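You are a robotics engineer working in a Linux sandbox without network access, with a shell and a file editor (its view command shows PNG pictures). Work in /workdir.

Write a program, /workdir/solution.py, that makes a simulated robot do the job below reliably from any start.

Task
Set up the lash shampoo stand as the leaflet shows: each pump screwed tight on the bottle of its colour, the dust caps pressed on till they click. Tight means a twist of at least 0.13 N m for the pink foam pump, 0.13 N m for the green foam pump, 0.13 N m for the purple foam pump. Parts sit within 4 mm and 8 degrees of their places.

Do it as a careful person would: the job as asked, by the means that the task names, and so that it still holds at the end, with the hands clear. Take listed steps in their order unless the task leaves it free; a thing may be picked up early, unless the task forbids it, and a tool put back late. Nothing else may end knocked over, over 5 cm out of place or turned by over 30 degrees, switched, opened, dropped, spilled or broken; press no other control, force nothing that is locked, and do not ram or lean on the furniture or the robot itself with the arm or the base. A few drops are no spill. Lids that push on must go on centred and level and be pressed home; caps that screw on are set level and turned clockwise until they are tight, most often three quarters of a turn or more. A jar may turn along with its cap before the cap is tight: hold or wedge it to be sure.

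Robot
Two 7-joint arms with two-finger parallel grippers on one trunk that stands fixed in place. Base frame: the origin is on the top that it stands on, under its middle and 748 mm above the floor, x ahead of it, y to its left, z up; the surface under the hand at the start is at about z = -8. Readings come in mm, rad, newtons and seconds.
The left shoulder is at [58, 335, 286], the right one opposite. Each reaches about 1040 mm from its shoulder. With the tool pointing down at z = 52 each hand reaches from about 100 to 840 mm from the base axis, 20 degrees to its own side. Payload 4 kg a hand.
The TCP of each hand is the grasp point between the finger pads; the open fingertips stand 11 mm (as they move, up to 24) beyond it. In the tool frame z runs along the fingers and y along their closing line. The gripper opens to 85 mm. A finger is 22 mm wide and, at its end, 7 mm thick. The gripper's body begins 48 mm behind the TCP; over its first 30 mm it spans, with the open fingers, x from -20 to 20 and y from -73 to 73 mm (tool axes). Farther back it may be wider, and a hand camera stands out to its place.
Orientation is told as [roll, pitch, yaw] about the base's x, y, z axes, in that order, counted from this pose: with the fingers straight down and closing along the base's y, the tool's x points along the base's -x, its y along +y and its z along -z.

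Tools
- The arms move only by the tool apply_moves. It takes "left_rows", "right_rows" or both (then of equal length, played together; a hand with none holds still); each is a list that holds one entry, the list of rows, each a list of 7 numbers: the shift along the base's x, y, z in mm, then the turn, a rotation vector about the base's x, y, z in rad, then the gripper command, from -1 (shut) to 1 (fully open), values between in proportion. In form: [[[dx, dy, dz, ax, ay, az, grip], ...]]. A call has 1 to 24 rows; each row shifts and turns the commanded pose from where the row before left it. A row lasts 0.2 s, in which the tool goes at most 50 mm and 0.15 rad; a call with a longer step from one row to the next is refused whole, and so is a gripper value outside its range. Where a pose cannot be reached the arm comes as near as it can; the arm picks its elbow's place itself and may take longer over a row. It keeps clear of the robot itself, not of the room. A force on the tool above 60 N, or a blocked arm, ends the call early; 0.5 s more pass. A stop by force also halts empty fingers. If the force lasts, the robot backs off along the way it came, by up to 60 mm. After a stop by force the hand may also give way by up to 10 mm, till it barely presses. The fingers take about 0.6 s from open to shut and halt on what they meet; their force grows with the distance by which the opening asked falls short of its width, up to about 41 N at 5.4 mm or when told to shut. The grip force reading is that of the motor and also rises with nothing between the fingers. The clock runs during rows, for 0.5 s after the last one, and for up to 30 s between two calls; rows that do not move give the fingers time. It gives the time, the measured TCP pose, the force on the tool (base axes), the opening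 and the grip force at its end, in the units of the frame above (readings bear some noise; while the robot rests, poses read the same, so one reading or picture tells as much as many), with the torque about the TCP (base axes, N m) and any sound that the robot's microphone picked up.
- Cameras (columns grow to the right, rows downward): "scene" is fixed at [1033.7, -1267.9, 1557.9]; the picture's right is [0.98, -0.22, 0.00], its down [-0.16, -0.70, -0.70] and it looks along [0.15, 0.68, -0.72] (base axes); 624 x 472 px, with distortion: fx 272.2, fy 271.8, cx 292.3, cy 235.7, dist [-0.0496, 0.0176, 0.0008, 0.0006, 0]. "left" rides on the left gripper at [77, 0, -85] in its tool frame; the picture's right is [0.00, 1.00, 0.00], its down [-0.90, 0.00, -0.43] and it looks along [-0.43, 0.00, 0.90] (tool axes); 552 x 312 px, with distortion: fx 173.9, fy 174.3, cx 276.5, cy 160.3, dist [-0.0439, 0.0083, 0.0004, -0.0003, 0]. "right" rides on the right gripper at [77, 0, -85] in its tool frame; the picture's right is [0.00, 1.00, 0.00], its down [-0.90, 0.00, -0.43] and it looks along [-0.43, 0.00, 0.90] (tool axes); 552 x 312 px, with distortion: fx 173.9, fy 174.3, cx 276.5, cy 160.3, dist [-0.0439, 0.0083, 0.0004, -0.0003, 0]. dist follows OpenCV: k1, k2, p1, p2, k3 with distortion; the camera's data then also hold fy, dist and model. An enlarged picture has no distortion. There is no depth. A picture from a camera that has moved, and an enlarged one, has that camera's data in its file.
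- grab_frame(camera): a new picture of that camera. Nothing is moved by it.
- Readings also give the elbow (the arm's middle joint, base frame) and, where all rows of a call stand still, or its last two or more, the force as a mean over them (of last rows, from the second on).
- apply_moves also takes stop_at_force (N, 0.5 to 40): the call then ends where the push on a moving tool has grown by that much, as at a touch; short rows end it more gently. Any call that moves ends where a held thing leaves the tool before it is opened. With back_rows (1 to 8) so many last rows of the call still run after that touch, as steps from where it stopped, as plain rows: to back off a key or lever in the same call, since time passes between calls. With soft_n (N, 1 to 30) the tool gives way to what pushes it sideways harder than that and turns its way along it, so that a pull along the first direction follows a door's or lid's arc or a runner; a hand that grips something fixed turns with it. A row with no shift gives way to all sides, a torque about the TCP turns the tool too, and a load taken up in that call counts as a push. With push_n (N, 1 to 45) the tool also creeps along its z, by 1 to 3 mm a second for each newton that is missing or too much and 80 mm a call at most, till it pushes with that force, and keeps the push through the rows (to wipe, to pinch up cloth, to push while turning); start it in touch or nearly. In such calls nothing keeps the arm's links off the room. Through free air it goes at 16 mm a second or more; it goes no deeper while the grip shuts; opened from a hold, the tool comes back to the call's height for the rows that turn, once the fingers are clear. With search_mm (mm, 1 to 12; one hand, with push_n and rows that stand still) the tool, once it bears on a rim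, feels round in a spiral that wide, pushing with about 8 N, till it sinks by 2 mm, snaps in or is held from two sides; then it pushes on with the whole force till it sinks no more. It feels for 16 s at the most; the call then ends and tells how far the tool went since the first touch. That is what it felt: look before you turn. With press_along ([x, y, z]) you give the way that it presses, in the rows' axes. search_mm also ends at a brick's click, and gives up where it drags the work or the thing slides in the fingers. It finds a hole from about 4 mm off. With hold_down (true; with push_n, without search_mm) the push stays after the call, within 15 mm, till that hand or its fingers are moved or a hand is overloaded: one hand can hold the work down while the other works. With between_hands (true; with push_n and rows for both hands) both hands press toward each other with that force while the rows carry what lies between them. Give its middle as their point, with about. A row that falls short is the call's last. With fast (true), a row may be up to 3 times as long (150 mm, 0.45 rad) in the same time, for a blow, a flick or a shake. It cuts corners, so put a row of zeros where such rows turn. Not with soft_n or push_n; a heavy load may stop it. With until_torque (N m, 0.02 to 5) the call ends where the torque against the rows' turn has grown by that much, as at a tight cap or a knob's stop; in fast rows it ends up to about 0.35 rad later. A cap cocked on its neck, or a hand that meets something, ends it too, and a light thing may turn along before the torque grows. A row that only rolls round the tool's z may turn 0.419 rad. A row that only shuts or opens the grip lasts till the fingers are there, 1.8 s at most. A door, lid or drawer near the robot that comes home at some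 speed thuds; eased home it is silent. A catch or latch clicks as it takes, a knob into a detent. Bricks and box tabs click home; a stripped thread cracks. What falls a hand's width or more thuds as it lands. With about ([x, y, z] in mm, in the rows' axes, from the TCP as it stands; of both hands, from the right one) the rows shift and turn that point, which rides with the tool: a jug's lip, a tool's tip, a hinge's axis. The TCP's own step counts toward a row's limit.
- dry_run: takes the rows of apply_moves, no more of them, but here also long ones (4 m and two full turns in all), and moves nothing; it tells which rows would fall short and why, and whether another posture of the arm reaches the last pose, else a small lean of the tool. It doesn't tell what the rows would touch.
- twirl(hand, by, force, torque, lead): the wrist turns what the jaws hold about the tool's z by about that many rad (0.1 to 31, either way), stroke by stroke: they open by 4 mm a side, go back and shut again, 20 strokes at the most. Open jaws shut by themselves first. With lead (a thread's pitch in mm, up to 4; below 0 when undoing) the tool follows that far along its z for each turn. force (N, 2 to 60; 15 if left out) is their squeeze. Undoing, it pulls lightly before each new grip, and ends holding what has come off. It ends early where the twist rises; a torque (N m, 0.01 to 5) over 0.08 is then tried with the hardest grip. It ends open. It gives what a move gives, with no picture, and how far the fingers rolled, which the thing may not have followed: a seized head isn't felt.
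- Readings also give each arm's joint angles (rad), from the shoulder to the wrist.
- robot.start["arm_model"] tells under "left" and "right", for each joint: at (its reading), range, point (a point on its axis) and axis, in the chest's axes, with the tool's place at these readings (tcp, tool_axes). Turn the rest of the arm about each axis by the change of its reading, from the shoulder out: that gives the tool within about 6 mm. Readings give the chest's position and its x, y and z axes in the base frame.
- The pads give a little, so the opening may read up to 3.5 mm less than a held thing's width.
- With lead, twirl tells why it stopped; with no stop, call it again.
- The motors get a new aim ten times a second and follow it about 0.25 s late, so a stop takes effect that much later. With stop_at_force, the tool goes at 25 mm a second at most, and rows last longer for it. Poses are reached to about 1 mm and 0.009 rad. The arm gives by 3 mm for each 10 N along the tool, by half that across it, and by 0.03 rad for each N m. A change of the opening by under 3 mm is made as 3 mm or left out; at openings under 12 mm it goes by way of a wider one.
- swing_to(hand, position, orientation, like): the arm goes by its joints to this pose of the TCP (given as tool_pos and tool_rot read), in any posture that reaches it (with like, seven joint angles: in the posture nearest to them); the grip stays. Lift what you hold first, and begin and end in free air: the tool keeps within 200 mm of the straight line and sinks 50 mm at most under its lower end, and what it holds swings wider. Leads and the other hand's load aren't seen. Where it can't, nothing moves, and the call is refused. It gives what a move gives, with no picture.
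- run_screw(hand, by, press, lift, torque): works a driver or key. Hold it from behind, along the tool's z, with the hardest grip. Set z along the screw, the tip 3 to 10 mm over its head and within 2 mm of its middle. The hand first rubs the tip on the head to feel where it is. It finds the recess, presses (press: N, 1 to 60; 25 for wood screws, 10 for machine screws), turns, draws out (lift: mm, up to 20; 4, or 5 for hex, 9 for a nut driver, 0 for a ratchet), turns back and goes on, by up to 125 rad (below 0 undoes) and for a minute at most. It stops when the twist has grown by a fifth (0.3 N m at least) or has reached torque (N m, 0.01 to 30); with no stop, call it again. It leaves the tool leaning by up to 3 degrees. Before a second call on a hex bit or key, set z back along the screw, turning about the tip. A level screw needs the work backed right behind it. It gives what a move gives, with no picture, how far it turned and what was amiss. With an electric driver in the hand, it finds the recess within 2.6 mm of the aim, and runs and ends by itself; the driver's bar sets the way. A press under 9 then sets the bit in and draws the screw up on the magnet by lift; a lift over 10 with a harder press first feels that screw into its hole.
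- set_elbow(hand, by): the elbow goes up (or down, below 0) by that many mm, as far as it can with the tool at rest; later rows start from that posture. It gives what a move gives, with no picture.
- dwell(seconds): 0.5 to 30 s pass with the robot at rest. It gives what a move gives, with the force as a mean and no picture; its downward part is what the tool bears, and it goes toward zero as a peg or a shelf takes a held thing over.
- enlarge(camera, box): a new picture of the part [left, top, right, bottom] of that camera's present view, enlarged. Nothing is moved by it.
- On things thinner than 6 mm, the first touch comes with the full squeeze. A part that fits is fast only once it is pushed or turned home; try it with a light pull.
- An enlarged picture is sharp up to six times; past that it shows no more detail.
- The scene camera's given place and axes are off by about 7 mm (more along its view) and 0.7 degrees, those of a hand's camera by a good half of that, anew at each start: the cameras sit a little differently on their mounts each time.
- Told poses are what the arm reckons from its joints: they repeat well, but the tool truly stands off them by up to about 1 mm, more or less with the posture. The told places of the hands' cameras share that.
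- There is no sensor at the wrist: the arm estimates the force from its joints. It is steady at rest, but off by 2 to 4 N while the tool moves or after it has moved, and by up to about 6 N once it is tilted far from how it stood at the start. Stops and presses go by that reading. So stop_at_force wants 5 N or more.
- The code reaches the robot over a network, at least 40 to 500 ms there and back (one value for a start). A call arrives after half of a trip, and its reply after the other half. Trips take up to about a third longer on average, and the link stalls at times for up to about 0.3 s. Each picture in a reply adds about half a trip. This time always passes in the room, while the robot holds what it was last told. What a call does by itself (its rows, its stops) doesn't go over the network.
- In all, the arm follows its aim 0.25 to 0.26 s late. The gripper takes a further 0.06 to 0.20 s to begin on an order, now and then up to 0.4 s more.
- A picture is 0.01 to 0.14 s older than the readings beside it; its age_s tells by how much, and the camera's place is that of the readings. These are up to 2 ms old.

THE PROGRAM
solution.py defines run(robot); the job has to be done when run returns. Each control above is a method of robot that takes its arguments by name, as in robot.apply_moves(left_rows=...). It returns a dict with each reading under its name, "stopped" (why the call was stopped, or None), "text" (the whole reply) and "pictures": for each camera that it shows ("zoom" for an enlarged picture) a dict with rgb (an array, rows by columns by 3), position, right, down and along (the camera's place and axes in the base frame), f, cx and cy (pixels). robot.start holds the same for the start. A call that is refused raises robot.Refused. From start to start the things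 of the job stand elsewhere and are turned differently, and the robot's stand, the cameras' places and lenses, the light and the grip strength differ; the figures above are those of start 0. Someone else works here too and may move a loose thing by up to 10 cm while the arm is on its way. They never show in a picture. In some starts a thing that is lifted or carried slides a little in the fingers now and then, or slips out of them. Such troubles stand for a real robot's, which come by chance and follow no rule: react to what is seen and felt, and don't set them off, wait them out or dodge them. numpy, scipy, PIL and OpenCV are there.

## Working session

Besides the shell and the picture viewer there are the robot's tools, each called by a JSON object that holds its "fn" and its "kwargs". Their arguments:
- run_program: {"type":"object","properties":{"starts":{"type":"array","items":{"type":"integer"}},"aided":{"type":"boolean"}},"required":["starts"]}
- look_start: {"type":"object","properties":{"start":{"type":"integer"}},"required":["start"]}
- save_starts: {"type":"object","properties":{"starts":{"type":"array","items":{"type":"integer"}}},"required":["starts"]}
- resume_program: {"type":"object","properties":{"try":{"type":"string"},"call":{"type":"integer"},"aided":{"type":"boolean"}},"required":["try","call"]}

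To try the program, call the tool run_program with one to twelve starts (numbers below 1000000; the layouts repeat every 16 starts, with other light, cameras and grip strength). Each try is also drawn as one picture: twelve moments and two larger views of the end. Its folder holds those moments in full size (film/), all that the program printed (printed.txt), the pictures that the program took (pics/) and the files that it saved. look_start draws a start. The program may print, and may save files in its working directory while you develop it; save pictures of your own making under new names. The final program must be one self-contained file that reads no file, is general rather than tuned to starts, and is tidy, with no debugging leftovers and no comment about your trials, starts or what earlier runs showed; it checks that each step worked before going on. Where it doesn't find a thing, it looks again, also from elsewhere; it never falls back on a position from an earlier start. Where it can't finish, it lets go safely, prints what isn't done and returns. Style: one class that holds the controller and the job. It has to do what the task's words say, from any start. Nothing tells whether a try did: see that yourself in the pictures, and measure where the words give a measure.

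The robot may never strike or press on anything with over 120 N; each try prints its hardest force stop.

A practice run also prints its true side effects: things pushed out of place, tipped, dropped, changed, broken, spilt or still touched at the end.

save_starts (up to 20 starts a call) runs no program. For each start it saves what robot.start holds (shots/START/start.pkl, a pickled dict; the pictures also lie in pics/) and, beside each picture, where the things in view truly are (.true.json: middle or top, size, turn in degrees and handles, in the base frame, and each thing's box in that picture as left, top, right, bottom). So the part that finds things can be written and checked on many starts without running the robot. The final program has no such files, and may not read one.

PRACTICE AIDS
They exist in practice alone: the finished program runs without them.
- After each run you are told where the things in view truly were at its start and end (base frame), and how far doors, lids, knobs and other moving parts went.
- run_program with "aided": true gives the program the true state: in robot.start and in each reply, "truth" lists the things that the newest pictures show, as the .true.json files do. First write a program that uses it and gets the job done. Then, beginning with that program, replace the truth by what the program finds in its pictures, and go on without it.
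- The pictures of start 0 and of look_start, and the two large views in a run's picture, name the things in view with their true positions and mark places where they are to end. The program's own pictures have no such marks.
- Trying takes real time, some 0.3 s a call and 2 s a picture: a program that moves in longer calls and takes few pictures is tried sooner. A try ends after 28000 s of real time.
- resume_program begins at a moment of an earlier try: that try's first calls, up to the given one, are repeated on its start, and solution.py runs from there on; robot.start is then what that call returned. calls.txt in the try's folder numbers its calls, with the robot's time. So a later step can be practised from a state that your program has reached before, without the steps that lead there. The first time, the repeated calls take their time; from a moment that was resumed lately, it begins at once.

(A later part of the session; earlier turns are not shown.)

```bash
cd /workdir; cat mk.sh; wc -l src/*; ls runs | tail -12; cat src/00_head.py
```

```text
#!/bin/bash
# ./mk.sh            dev build;  ./mk.sh final ; ./mk.sh RUN CALL  resume build
cd /workdir/src
if [ "$1" = final ]; then cat [0-9]*.py > ../solution.py
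else cat [0-9]*.py dev_log.py > ../solution.py; [ -n "$2" ] && echo "RESUME = ('$1', $2)" >> ../solution.py; fi
python3 -m py_compile ../solution.py && wc -l ../solution.py
   436 src/00_head.py
   329 src/10_motion.py
   158 src/20_grasp.py
    91 src/30_camera.py
   116 src/35_fit.py
    61 src/38_depth.py
   196 src/40_find.py
   217 src/45_locate.py
   214 src/50_handle.py
   192 src/60_job.py
    36 src/dev_exp.py
   143 src/dev_log.py
    17 src/dev_truth.py
    11 src/x0.py
    19 src/x1.py
    30 src/x2.py
  2266 total
037_start109
037_start110
037_start111
037_start112
038_start107
039_start107
040_start113
040_start114
040_start115
040_start116
040_start117
040_start118
"""Sets up the lash shampoo stand in the leaflet's order: bottles, pumps, dust caps, brushes.

Lengths are in mm, angles in rad. Poses are 4 x 4 matrices in the base frame. Every loose part
is a body of revolution, given by its foot point and its axis; a "station" is a distance from
the foot along that axis.
"""
import contextlib
import functools
import itertools
import re
from types import SimpleNamespace as Record

import cv2
import numpy as np
from scipy import ndimage
from scipy.optimize import least_squares
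from scipy.sparse import coo_matrix, csgraph
from scipy.spatial import ConvexHull, KDTree
from scipy.spatial.distance import cdist
from scipy.spatial.transform import Rotation

HANDS = ("left", "right")
SIDES, OTHER = {"left": 1, "right": -1}, {"left": "right", "right": "left"}
COLOURS = ("pink", "green", "purple")
UP = np.array([0.0, 0.0, 1.0])
TOOL_DOWN = np.diag([-1.0, 1.0, -1.0])
UPPER_ARM, FOREARM, WRIST_TO_TCP, ELBOW_OUT = 420.8, 314.3, 309.5, 0.45
# The robot's mast and the bases of its arms as upright cylinders: x, y, top, radius.
BODY = ((0.0, 0.0, 700.0, 65.0), (60.0, 330.0, 380.0, 75.0), (60.0, -330.0, 380.0, 75.0))

# A hand camera in its tool frame (right, down, along, place), and a line of sight that clears the fingers.
CAMERA_MOUNT = np.array([[0, -0.9027, -0.4303, 77], [1, 0, 0, 0], [0, -0.4303, 0.9027, -85], [0, 0, 0, 1.0]])
SIGHT_LINE = np.array([-0.2, 0.0, 0.98])
PICTURE_SIZE, CONTRAST_UNIT = (552, 312), 10000
# The survey goes on at a height above all that stands on the table; its stops are x, y and an outward lean.
SAFE_HEIGHT = 340.0
SURVEY_STOPS = {
    "left": ((330, 300, 0), (440, 480, 0), (480, 340, 0), (600, 480, 0.2), (740, 400, 0.35), (620, 290, 0.2),
             (720, 180, 0.35), (520, 160, 0)),
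    "right": ((230, -390, 0), (250, -250, 0), (400, -380, 0), (400, -190, -0.1), (560, -240, 0.1), (660, -110, 0.3),
              (480, -60, 0), (330, -70, 0)),
}

# Maps of the table top cover these x and y.
MAP_CELL = 2.0
MAP_X, MAP_Y = np.arange(40, 1120, MAP_CELL), np.arange(-560, 860, MAP_CELL)

# The stand, in a frame on the middle of its top.
STAND_SIZE = np.array([210.0, 90.0, 32.0])
POCKETS = ((-68.0, 12.0), (0.0, 12.0), (68.0, 12.0))
DOTS = ((-68.0, -26.0), (0.0, -26.0), (68.0, -26.0))
BRUSH_HOLES = ((-34.0, -28.0), (34.0, -28.0))
POCKET_RADIUS, DOT_RADIUS, BRUSH_HOLE_RADIUS, POCKET_DEPTH = 20.7, 5.0, 5.3, 24.5

# The trays, in a frame on the table under their middle.
TRAY_SIZE, TRAY_FLOOR, TRAY_RIM = np.array([250.0, 280.0]), 6.0, 12.0
RACK_SIZE, RACK_Y, RACK_HOLES, RACK_HOLE_RADIUS = np.array([220.0, 44.0, 82.0]), 70.0, (-72.0, 0.0, 72.0), 11.5
SOCKETS, SOCKET_RADII, SOCKET_HEIGHT = ((-40.0, 60.0), (40.0, 60.0)), (6.2, 10.0), 30.0

# The leaflet's board, in a frame under the middle of its lower edge.
LEAFLET_SIZE, LEAFLET_SLOPE = np.array([420.0, 297.0, 8.0]), np.radians(63)

# Each kind of part as a stack of cylinders: first station, last station, radius.
SHAPES = {
    "bottle": ((0, 80, 20.0), (80, 95, 15.0)),
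    "pump": ((0, 52, 2.1), (52, 68, 10.0), (68, 86.5, 18.5), (86.5, 93.5, 14.6), (93.5, 115, 13.0)),
    "cap": ((0, 34, 17.5),),
    "brush": ((0, 78, 5.0), (78, 98, 7.5)),
}
# The same more finely, for the cameras: station, radius, and whether that circle shows as a line.
PROFILES = {
    "bottle": ((0, 18, 0), (2, 19.8, 0), (37, 20.1, 1), (67, 20.1, 1), (75.3, 19.8, 0), (79, 18.3, 0), (81, 14.3, 0),
               (95, 14.7, 0), (95, 11.8, 1)),
    "pump": ((0, 2.2, 1), (53, 2.3, 0), (53, 4.3, 1), (62.5, 10, 0), (68.5, 10, 0), (68.5, 18.5, 1), (85, 18.7, 0),
             (86, 17.9, 0), (86, 14.8, 1), (92.2, 14.7, 0), (93, 13.6, 0), (93, 7, 0), (104.7, 7, 0),
             (104.7, 10.3, 1), (113.8, 10.4, 0)),
    "cap": ((0, 17.3, 1), (33.2, 17.1, 1)),
    "brush": ((0, 3.2, 0), (1.5, 3.9, 0), (36, 4.2, 0), (58, 4.8, 1), (75.7, 5.2, 1), (88.7, 7.6, 0), (94, 7, 0), (98, 3.2, 0)),
}
# How each kind may rest: the station by which it is spotted, its height over the table, the axis's upward part.
RESTS = {
    "bottle": ((86, 90, 1.0), (19, 23, 0.0)),
    "pump": ((77, 23, 0.0), (77, 23, -0.3), (77, 91, 1.0), (77, 41, -1.0)),
    "cap": ((33, 36, 1.0), (17, 20, 0.0)),
    "brush": ((88, 94, 1.0), (50, 6.5, 0.0), (50, 14.5, 0.0)),
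}
# The same for a part that has fallen onto other things or leans on them.
ODD_RESTS = {
    "bottle": ((86, 118, 1.0), (86, 105, 0.9), (86, 75, 0.7), (86, 50, 0.35), (19, 52, 0.0), (19, 45, -0.4), (19, 80, -1.0)),
    "pump": ((77, 25, -0.6), (77, 35, -0.85), (77, 45, 0.5), (77, 52, 0.0), (77, 60, -0.7), (77, 80, 0.85), (77, 102, 0.0),
             (77, 112, 0.85), (77, 118, 0.3), (77, 105, -0.8)),
    "cap": ((33, 65, 1.0), (17, 50, 0.0), (33, 115, 1.0), (17, 100, 0.0), (33, 141, 1.0), (17, 125, 0.0)),
    "brush": ((50, 37, 0.0), (50, 24, 0.35), (50, 24, -0.35), (50, 45, 0.75), (50, 45, -0.75), (50, 75, 0.8), (50, 95, 0.0)),
}
# How each kind may be set down: the axis's upward part, and the reluctance to do so.
SET_DOWNS = {
    "bottle": ((1.0, 0), (0.0, 0), (0.3, 6), (-0.3, 6), (-1.0, 6)),
    "pump": ((0.0, 0), (-0.3, 1), (0.3, 3), (0.6, 9), (-0.6, 9)),
    "cap": ((1.0, 0), (0.0, 0), (-1.0, 0), (0.3, 4), (-0.3, 4)),
    "brush": ((0.0, 0), (0.3, 1), (-0.3, 1), (0.6, 4), (-0.6, 4)),
}
# The rough hue of each colour; the dots on the stand tell it more exactly.
HUES, FERRULE_HUE = {"pink": 0.3, "green": -2.25, "purple": 1.0}, -1.25
# Where the pads may take each kind: station, width there, reluctance. Only the first serves to fit it.
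HOLDS = {
    "bottle": ((62.0, 40.0, 0.0), (40.0, 40.0, 0.5), (88.0, 30.0, 2.0), (15.0, 40.0, 2.0)),
    "pump": ((77.5, 37.0, 0.0), (109.0, 20.5, 3.5), (38.0, 4.5, 3.5), (15.0, 4.5, 4.5)),
    "cap": ((21.0, 35.0, 0.0), (13.0, 35.0, 0.5)),
    "brush": ((54.0, 10.5, 0.0), (38.0, 9.0, 1.0), (15.0, 8.0, 2.0), (86.0, 15.0, 3.0)),
}
BRACING_HOLDS = ((45.0, 40.0, 0.0), (55.0, 40.0, 0.0), (64.0, 40.0, 0.0))
CAP_FLIP = np.array([[1, 0, 0, 0], [0, -1, 0, 0], [0, 0, -1, 33.2], [0, 0, 0, 1]])
SQUEEZE = {"bottle": 10.0, "pump": 10.0, "cap": 4.5, "brush": 10.0}
# Each kind's seat: the height of its foot over the stand's top, and the way down to it from where it first enters.
SEAT_HEIGHT = {"bottle": -24.5, "pump": -8.5, "cap": 74.0, "brush": -24.0}
SEAT_WAY = {"bottle": 24.5, "pump": 79.0, "cap": 29.0, "brush": 24.0}
# In feeling for a seat: the length of a step, and how much farther the search goes one way than the other.
FEELING = {"bottle": (1.5, 2.0), "pump": (2.5, 2.0), "cap": (2.2, 1.5), "brush": (2.0, 3.5)}
# The gap that is kept from things on the way, and how far each kind may slide down in the fingers.
MARGIN, SAG = 14.0, {"bottle": 24.0, "pump": 0.0, "cap": 0.0, "brush": 10.0}
CARRY_HEIGHT, PUSH_LENGTHS = 40.0, (20.0, 40.0)
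# A pump is turned by its shoulder while the fingertips bear on its collar and keep it level. The other hand
# holds the bottle; where it can't, a harder push jams the bottle in its pocket.
THREAD_TRAVEL, THREAD_TURNS, COLLAR_TOP, SHOULDER_WIDTH = 4.5, 1.5, 86.5, 29.2
TIGHT_TWIST, SCREW_PUSH, JAM_PUSH, CAP_PUSH = 0.13, 15.0, 45.0, 45.0
# Scores of a fit from which a thing may be there, is taken to be there, and needs no second thought.
HINT, SEEN, SURE = 0.1, 0.2, 0.3
ATTEMPTS = 9


class Trouble(Exception):
    """A step did not work out."""


def unit(v):
    v = np.asarray(v, float)
    return v / np.maximum(np.linalg.norm(v, axis=-1, keepdims=True), 1e-9)


def norm(v):
    return np.linalg.norm(v, axis=-1)


def turn_matrix(rotvec):
    rotvec = np.asarray(rotvec, float)
    return Rotation.from_rotvec(rotvec.reshape(-1, 3)).as_matrix().reshape(rotvec.shape[:-1] + (3, 3))


def yaw_matrix(angle):
    return turn_matrix(np.multiply.outer(angle, UP))


def heading(angle):
    return np.stack([np.cos(angle), np.sin(angle), np.zeros_like(angle, float)], -1)


def make_pose(position, axes):
    position, axes = np.asarray(position, float), np.asarray(axes, float)
    pose = np.zeros(np.broadcast_shapes(position.shape[:-1], axes.shape[:-2]) + (4, 4))
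    pose[..., :3, :3], pose[..., :3, 3], pose[..., 3, 3] = axes, position, 1.0
    return pose


def shifted(pose, by):
    return make_pose(pose[..., :3, 3] + by, pose[..., :3, :3])


def transform(pose, points):
    """Points (n x 3) given in the frame of each pose, in the outer frame."""
    return np.asarray(points, float) @ np.swapaxes(pose[..., :3, :3], -1, -2) + pose[..., None, :3, 3]


def axis_frame(axis):
    """Axes whose z is the given one and whose x is as near to straight up as it can be."""
    x = UP - axis * axis[2] if abs(axis[2]) < 0.95 else np.array([1.0, 0, 0]) - axis * axis[0]
    x = unit(x)
    return np.stack([x, np.cross(axis, x), axis], -1)


def zyz_angles(axes):
    """The turns about z, the new y and the newest z that lead to these axes."""
    return np.stack([np.arctan2(axes[..., 1, 2], axes[..., 0, 2]), np.arccos(np.clip(axes[..., 2, 2], -1, 1)),
                     np.arctan2(axes[..., 2, 1], -axes[..., 2, 0])], -1)


def turn_between(poses, pose):
    """The angles by which poses are turned from another."""
    return np.arccos(np.clip(((poses[..., :3, :3] * pose[:3, :3]).sum((-2, -1)) - 1) / 2, -1, 1))


def nearness(poses, others, turn, shift):
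    """For each pose, how many of the others lie within about this turn and shift of it."""
    return sum(np.exp(-(turn_between(poses, other) / turn) ** 2 - (norm(poses[:, :3, 3] - other[:3, 3]) / shift) ** 2) for other in others)


def distinct(options, pose_of, count, shift=60):
    """The first options whose poses differ clearly from those before them."""
    chosen = []
    for option in options:
        pose = pose_of(option)
        if len(chosen) < count and all(turn_between(pose, other) > 0.25 or norm(pose[:3, 3] - other[:3, 3]) > shift for other in chosen):
            chosen.append(pose)
            yield option


def pose_steps(path):
    """Shifts and rotation vectors between successive poses."""
    turns = path[1:, :3, :3] @ np.swapaxes(path[:-1, :3, :3], -1, -2)
    return np.hstack([np.diff(path[:, :3, 3], axis=0), Rotation.from_matrix(turns).as_rotvec()])


def leg(start, goal, stride):
    """The rows of a straight move that starts and ends gently."""
    whole = pose_steps(np.array([start, goal]))[0]
    count = int(np.ceil(1.2 * max(norm(whole[:3]) / stride, norm(whole[3:]) / 0.14)))
    weights = np.r_[0.45, np.ones(count - 1), 0.45] if count > 2 else np.ones(max(count, 1))
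    return np.outer(weights / weights.sum(), whole)


def bends(points, leeway):
    """The indices of the inner points at which to cut a path into short pieces that are straight within a leeway."""
    aside = norm(np.cross(points - points[0], unit(points[-1] - points[0])))
    if aside.max() < leeway and len(points) < 8:
        return np.zeros(0, int)
    cut = aside.argmax() if aside.max() >= leeway else len(points) // 2
    return np.r_[bends(points[:cut + 1], leeway), cut, cut + bends(points[cut:], leeway)]


def fingertip(opening):
    """How far the fingertips stand beyond the TCP."""
    return np.sqrt(57.0 ** 2 - (opening / 2 - 5.8) ** 2) - 32.6


def hand_spheres(opening):
    """Spheres (x, y, z, radius) in the tool frame that cover the fingers, hand, camera and wrist."""
    half, tip = opening / 2, fingertip(opening)
    finger = [(x, half + 3.5, tip - back, 3.6) for x in (-8, 0, 8) for back in (3, 11)]
    finger += [(x, half + 6, tip - back, 6.5) for x in (-5, 5) for back in (20, 31)]
    finger += [(x, half + 11, tip - 45, 13) for x in (-7, 7)]
    finger += [(0, (half + 78) / 2, tip - 60, 14), (0, 53 + opening / 8, -68, 13), (0, 24, -72, 24)]
    body = [(0, 0, -70, 22), (0, 0, -102, 42), (-42, 0, -100, 24), (80, 0, -90, 20), (56, 0, -106, 16),
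            (64, -28, -135, 24), (64, 0, -135, 24), (64, 28, -135, 24), (48, 0, -165, 24)]
    body += [(0, 0, z, 44) for z in (-140, -180, -220, -260)] + [(0, 0, -305, 54)]
    return np.array(finger + [(x, -y, z, r) for x, y, z, r in finger] + body, float)


@functools.cache
def part_spheres(kind):
    """Spheres (x, y, z, radius) in a part's own frame that roughly fill it."""
    spheres = []
    for first, last, radius in SHAPES[kind]:
        inset = min(radius, (last - first) / 2)
        count = int((last - first - 2 * inset) / 10) + 2
        spheres += [(0, 0, s, radius) for s in np.unique(np.linspace(first + inset, last - inset, count))]
    return np.array(spheres, float)


def resting(kind, floor, yaw, rise):
    """Poses of a part that touches a floor, with its middle over a point of it and its axis heading and rising so."""
    stations, radii, _ = np.transpose(PROFILES[kind])
    axes = yaw_matrix(yaw) @ axis_frame(np.array([np.sqrt(1 - rise ** 2), 0, rise]))
    height = (radii * np.sqrt(1 - rise ** 2) - stations * rise).max()
    return make_pose(floor + UP * height - 0.6 * SHAPES[kind][-1][1] * axes[..., 2] * (1, 1, 0), axes)


def placed(pose, spheres):
    return np.column_stack([transform(pose, spheres[:, :3]), spheres[:, 3]])


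def apart(covers, cover):
    """The least gap between each of several sets of spheres and one other set, all given as middles and radii."""
    gaps = (cdist(covers[0].reshape(-1, 3), cover[0]) - cover[1]).min(1)
    return (gaps.reshape(covers[0].shape[:-1]) - covers[1]).min(-1)


def ring(x, y, z, radius):
    """Points and tangents (n x 6) of a level circle."""
    out = heading(np.linspace(0, 2 * np.pi, int(8 + 1.6 * radius), endpoint=False))
    return np.hstack([(x, y, z) + radius * out, np.cross(UP, out)])


def rectangle(x, y, z, size):
    """Points and tangents (n x 6) of a level rectangle."""
    corners = (x, y, z) + np.array([(-1, -1, 0), (1, -1, 0), (1, 1, 0), (-1, 1, 0)]) * (size[0] / 2, size[1] / 2, 0)
    return np.array([(*point, *unit(b - a)) for a, b in zip(corners, np.roll(corners, -1, 0))
                     for point in np.linspace(a, b, int(norm(b - a) / 8))[1:-1]])


def leaflet_board():
    axes = turn_matrix([LEAFLET_SLOPE, 0, 0])
    return make_pose(axes[:, 1] * LEAFLET_SIZE[1] / 2, axes)


@functools.cache
def fixed_boxes(kind):
    """The boxes that make up the stand, a tray or the leaflet: the pose of each one's middle and half its size."""
    def box(x, y, top, size):
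        return make_pose([x, y, top - size[2] / 2], np.eye(3)), np.array(size) / 2

    if kind == "stand":
        return [box(0, 0, 0, STAND_SIZE)]
    if kind == "leaflet":
        return [(leaflet_board(), LEAFLET_SIZE / 2), box(0, 160, 220, (LEAFLET_SIZE[0], 70, 220))]
    if kind == "sockets":
        return [box(x, y, SOCKET_HEIGHT, (18, 18, SOCKET_HEIGHT)) for x, y in SOCKETS]
    if kind == "rack":
        legs = [box(side * (RACK_SIZE[0] / 2 - 2), RACK_Y, RACK_SIZE[2], (4, *RACK_SIZE[1:])) for side in (-1, 1)]
        return legs + [box(0, RACK_Y, RACK_SIZE[2], (*RACK_SIZE[:2], 4))]
    boxes = [box(0, 0, TRAY_FLOOR, (*TRAY_SIZE, TRAY_FLOOR))]
    for side in (-1, 1):
        boxes += [box(side * (TRAY_SIZE[0] / 2 - 2), 0, TRAY_RIM, (4, TRAY_SIZE[1], TRAY_RIM)),
                  box(0, side * (TRAY_SIZE[1] / 2 - 2), TRAY_RIM, (TRAY_SIZE[0], 4, TRAY_RIM))]
    return boxes


@functools.cache
def fixed_edges(kind):
    """The edges of the stand, a tray or the leaflet that show from above, in its own frame."""
    if kind == "leaflet":
        edges = rectangle(0, 0, 0, LEAFLET_SIZE)
        return np.hstack([transform(leaflet_board(), edges[:, :3]), edges[:, 3:] @ leaflet_board()[:3, :3].T])
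    if kind == "stand":
        circles = ((POCKETS, POCKET_RADIUS), (DOTS, DOT_RADIUS), (BRUSH_HOLES, BRUSH_HOLE_RADIUS))
        return np.vstack([rectangle(0, 0, 0, STAND_SIZE)]
                         + [ring(x, y, 0, radius) for places, radius in circles for x, y in places])
    if kind == "sockets":
        return np.vstack([ring(x, y, SOCKET_HEIGHT, radius) for x, y in SOCKETS for radius in SOCKET_RADII])
    if kind == "rack":
        return np.vstack([rectangle(0, RACK_Y, RACK_SIZE[2], RACK_SIZE)]
                         + [ring(x, RACK_Y, RACK_SIZE[2], RACK_HOLE_RADIUS) for x in RACK_HOLES])
    return np.vstack([rectangle(0, 0, TRAY_RIM, TRAY_SIZE), rectangle(0, 0, TRAY_RIM, TRAY_SIZE - 6),
                      rectangle(0, 0, 0, TRAY_SIZE)])


def part_edges(kind, eye):
    """The outline and the lines of a part that an eye sees; all in the part's frame."""
    profile = np.array(PROFILES[kind], float)
    stations, radii = np.r_[0, profile[:, 0], profile[-1, 0]], np.r_[0, profile[:, 1], 0]
    rise, flare = np.diff(stations), np.diff(radii)
    # A band of the surface faces the eye where rise * (eye . outward) exceeds its limit.
    limits = rise * radii[:-1] + flare * (eye[2] - stations[:-1])
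    edges = []
    for k, (station, radius, shows) in enumerate(profile):
        circle = ring(0, 0, station, radius)
        faces = np.outer(circle[:, :2] @ eye[:2] / radius, rise[k:k + 2]) > limits[k:k + 2]
        convex = rise[k] * flare[k + 1] < flare[k] * rise[k + 1]
        edges.append(circle[faces.any(1) & (bool(shows) | (convex & ~faces.all(1)))])
        if abs(limits[k]) < rise[k] * norm(eye[:2]) and rise[k] > 2:
            share = ((np.arange(rise[k] // 2) + 0.5) / (rise[k] // 2))[:, None]
            half_angle = np.arccos(limits[k] / (rise[k] * norm(eye[:2])))
            for out in heading(np.arctan2(eye[1], eye[0]) + np.array([half_angle, -half_angle])):
                along = rise[k] * UP + flare[k] * out
                points = stations[k] * UP + radii[k] * out + share * along
                edges.append(np.hstack([points, np.tile(unit(along), (len(share), 1))]))
    edges = np.vstack(edges)
    sight = unit(eye - edges[:, :3])
    rays = edges[:, None, :3] + np.geomspace(1, 90, 22)[:, None] * sight[:, None]
    inside = norm(rays[..., :2]) < np.interp(rays[..., 2], stations, radii) - 0.25
    return edges[~inside.any(1) & (norm(np.cross(edges[:, 3:], sight)) > 0.3)]


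def edge_map(rgb):
    """Per pixel: the contrast of the edge there times the cosine and sine of twice its direction."""
    smooth = cv2.GaussianBlur(rgb.astype(np.float32), (0, 0), 1.0)
    bands = cv2.transform(smooth, np.array([[0.33, 0.34, 0.33], [0.7, -0.7, 0], [0, -0.7, 0.7]]))
    across, down = (cv2.Sobel(bands, -1, *order, scale=1 / 8) for order in ((1, 0), (0, 1)))
    light = cv2.blur(bands[..., 0], (11, 11)) + 40
    squared = np.dstack([(down ** 2 - across ** 2).sum(2), -2 * (across * down).sum(2)])
    return squared * (CONTRAST_UNIT / light / np.sqrt(norm(squared) + 1e-6))[..., None]


def squared_edges(edges):
    edges = edges.astype(np.float32)
    return edges * np.hypot(edges[..., :1], edges[..., 1:])


def tint(rgb):
    """Per pixel: red and blue against green as one complex number, whose angle is the hue."""
    red, green, blue = np.moveaxis(np.log(rgb.astype(np.float32) + 10), -1, 0)
    return red - green + 1j * (blue - green)


def colour_map(rgb, hue):
    """Per pixel: how much it looks like a hue, from 0 to 1."""
    relative = tint(rgb) * np.complex64(np.exp(-1j * hue))
    return np.clip((np.abs(relative) - 0.16) / 0.12, 0, 1) * np.clip((0.42 - np.abs(np.angle(relative))) / 0.16, 0, 1)


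def peaks(scores, apart, count):
    """Row and column of the highest local tops of a map."""
    tops = np.argwhere((scores == ndimage.maximum_filter(scores, int(2 * apart / MAP_CELL))) & (scores > 0))
    return tops[np.argsort(-scores[tuple(tops.T)])[:count]]


def sample(image, pixels):
    """Values of an image at pixels (n x m x 2); zero outside it."""
    return cv2.remap(image, pixels.astype(np.float32), None, cv2.INTER_LINEAR)


def level_freedom(shift, rise, turn=0.0, tilt=0.0):
    """The shifts and turns, one to a row, by which a thing on the table may be off."""
    sizes = np.array([shift, shift, rise, tilt, tilt, turn], float)
    return np.diag(sizes)[sizes > 0]


def twisted(pose, twist, about):
    """A pose after a shift and a turn (six numbers) about a point."""
    axes = turn_matrix(twist[3:])
    return make_pose(about + twist[:3] - axes @ about, axes) @ pose


class LashStandJob:
    """The robot's controller and the job."""

    def __init__(self, robot):
        self.robot = robot
        self.state = dict(robot.start)
        self.arm_model = robot.start["arm_model"]
        self.opening = {hand: 85.0 for hand in HANDS}
        self.held = {hand: None for hand in HANDS}
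        self.parked = set()
        self.dead_ends = {hand: [] for hand in HANDS}
        self.table = SAFE_HEIGHT - 60
        self.fixed = {}
        self.stand_in_doubt = False
        self.parts = [Record(kind=kind, colour=colour, foot=None, axis=UP, seat=None, seen_at=None, tried=[],
                             missed_at=None, in_doubt=False, fast=False, failures=0)
                      for kind, colours in (("bottle", COLOURS), ("pump", COLOURS), ("brush", (None,) * 2), ("cap", (None,) * 3))
                      for colour in colours]
        self.pockets, self.hues = {}, {}
        self.clicks = 0
        self.field = None
        self.lenses = {hand: {key: picture[key] for key in ("f", "cx", "cy")} for hand, picture in robot.start["pictures"].items()}
        self.camera_error = {hand: np.eye(4) for hand in HANDS}
        self.random = np.random.default_rng(0)
```

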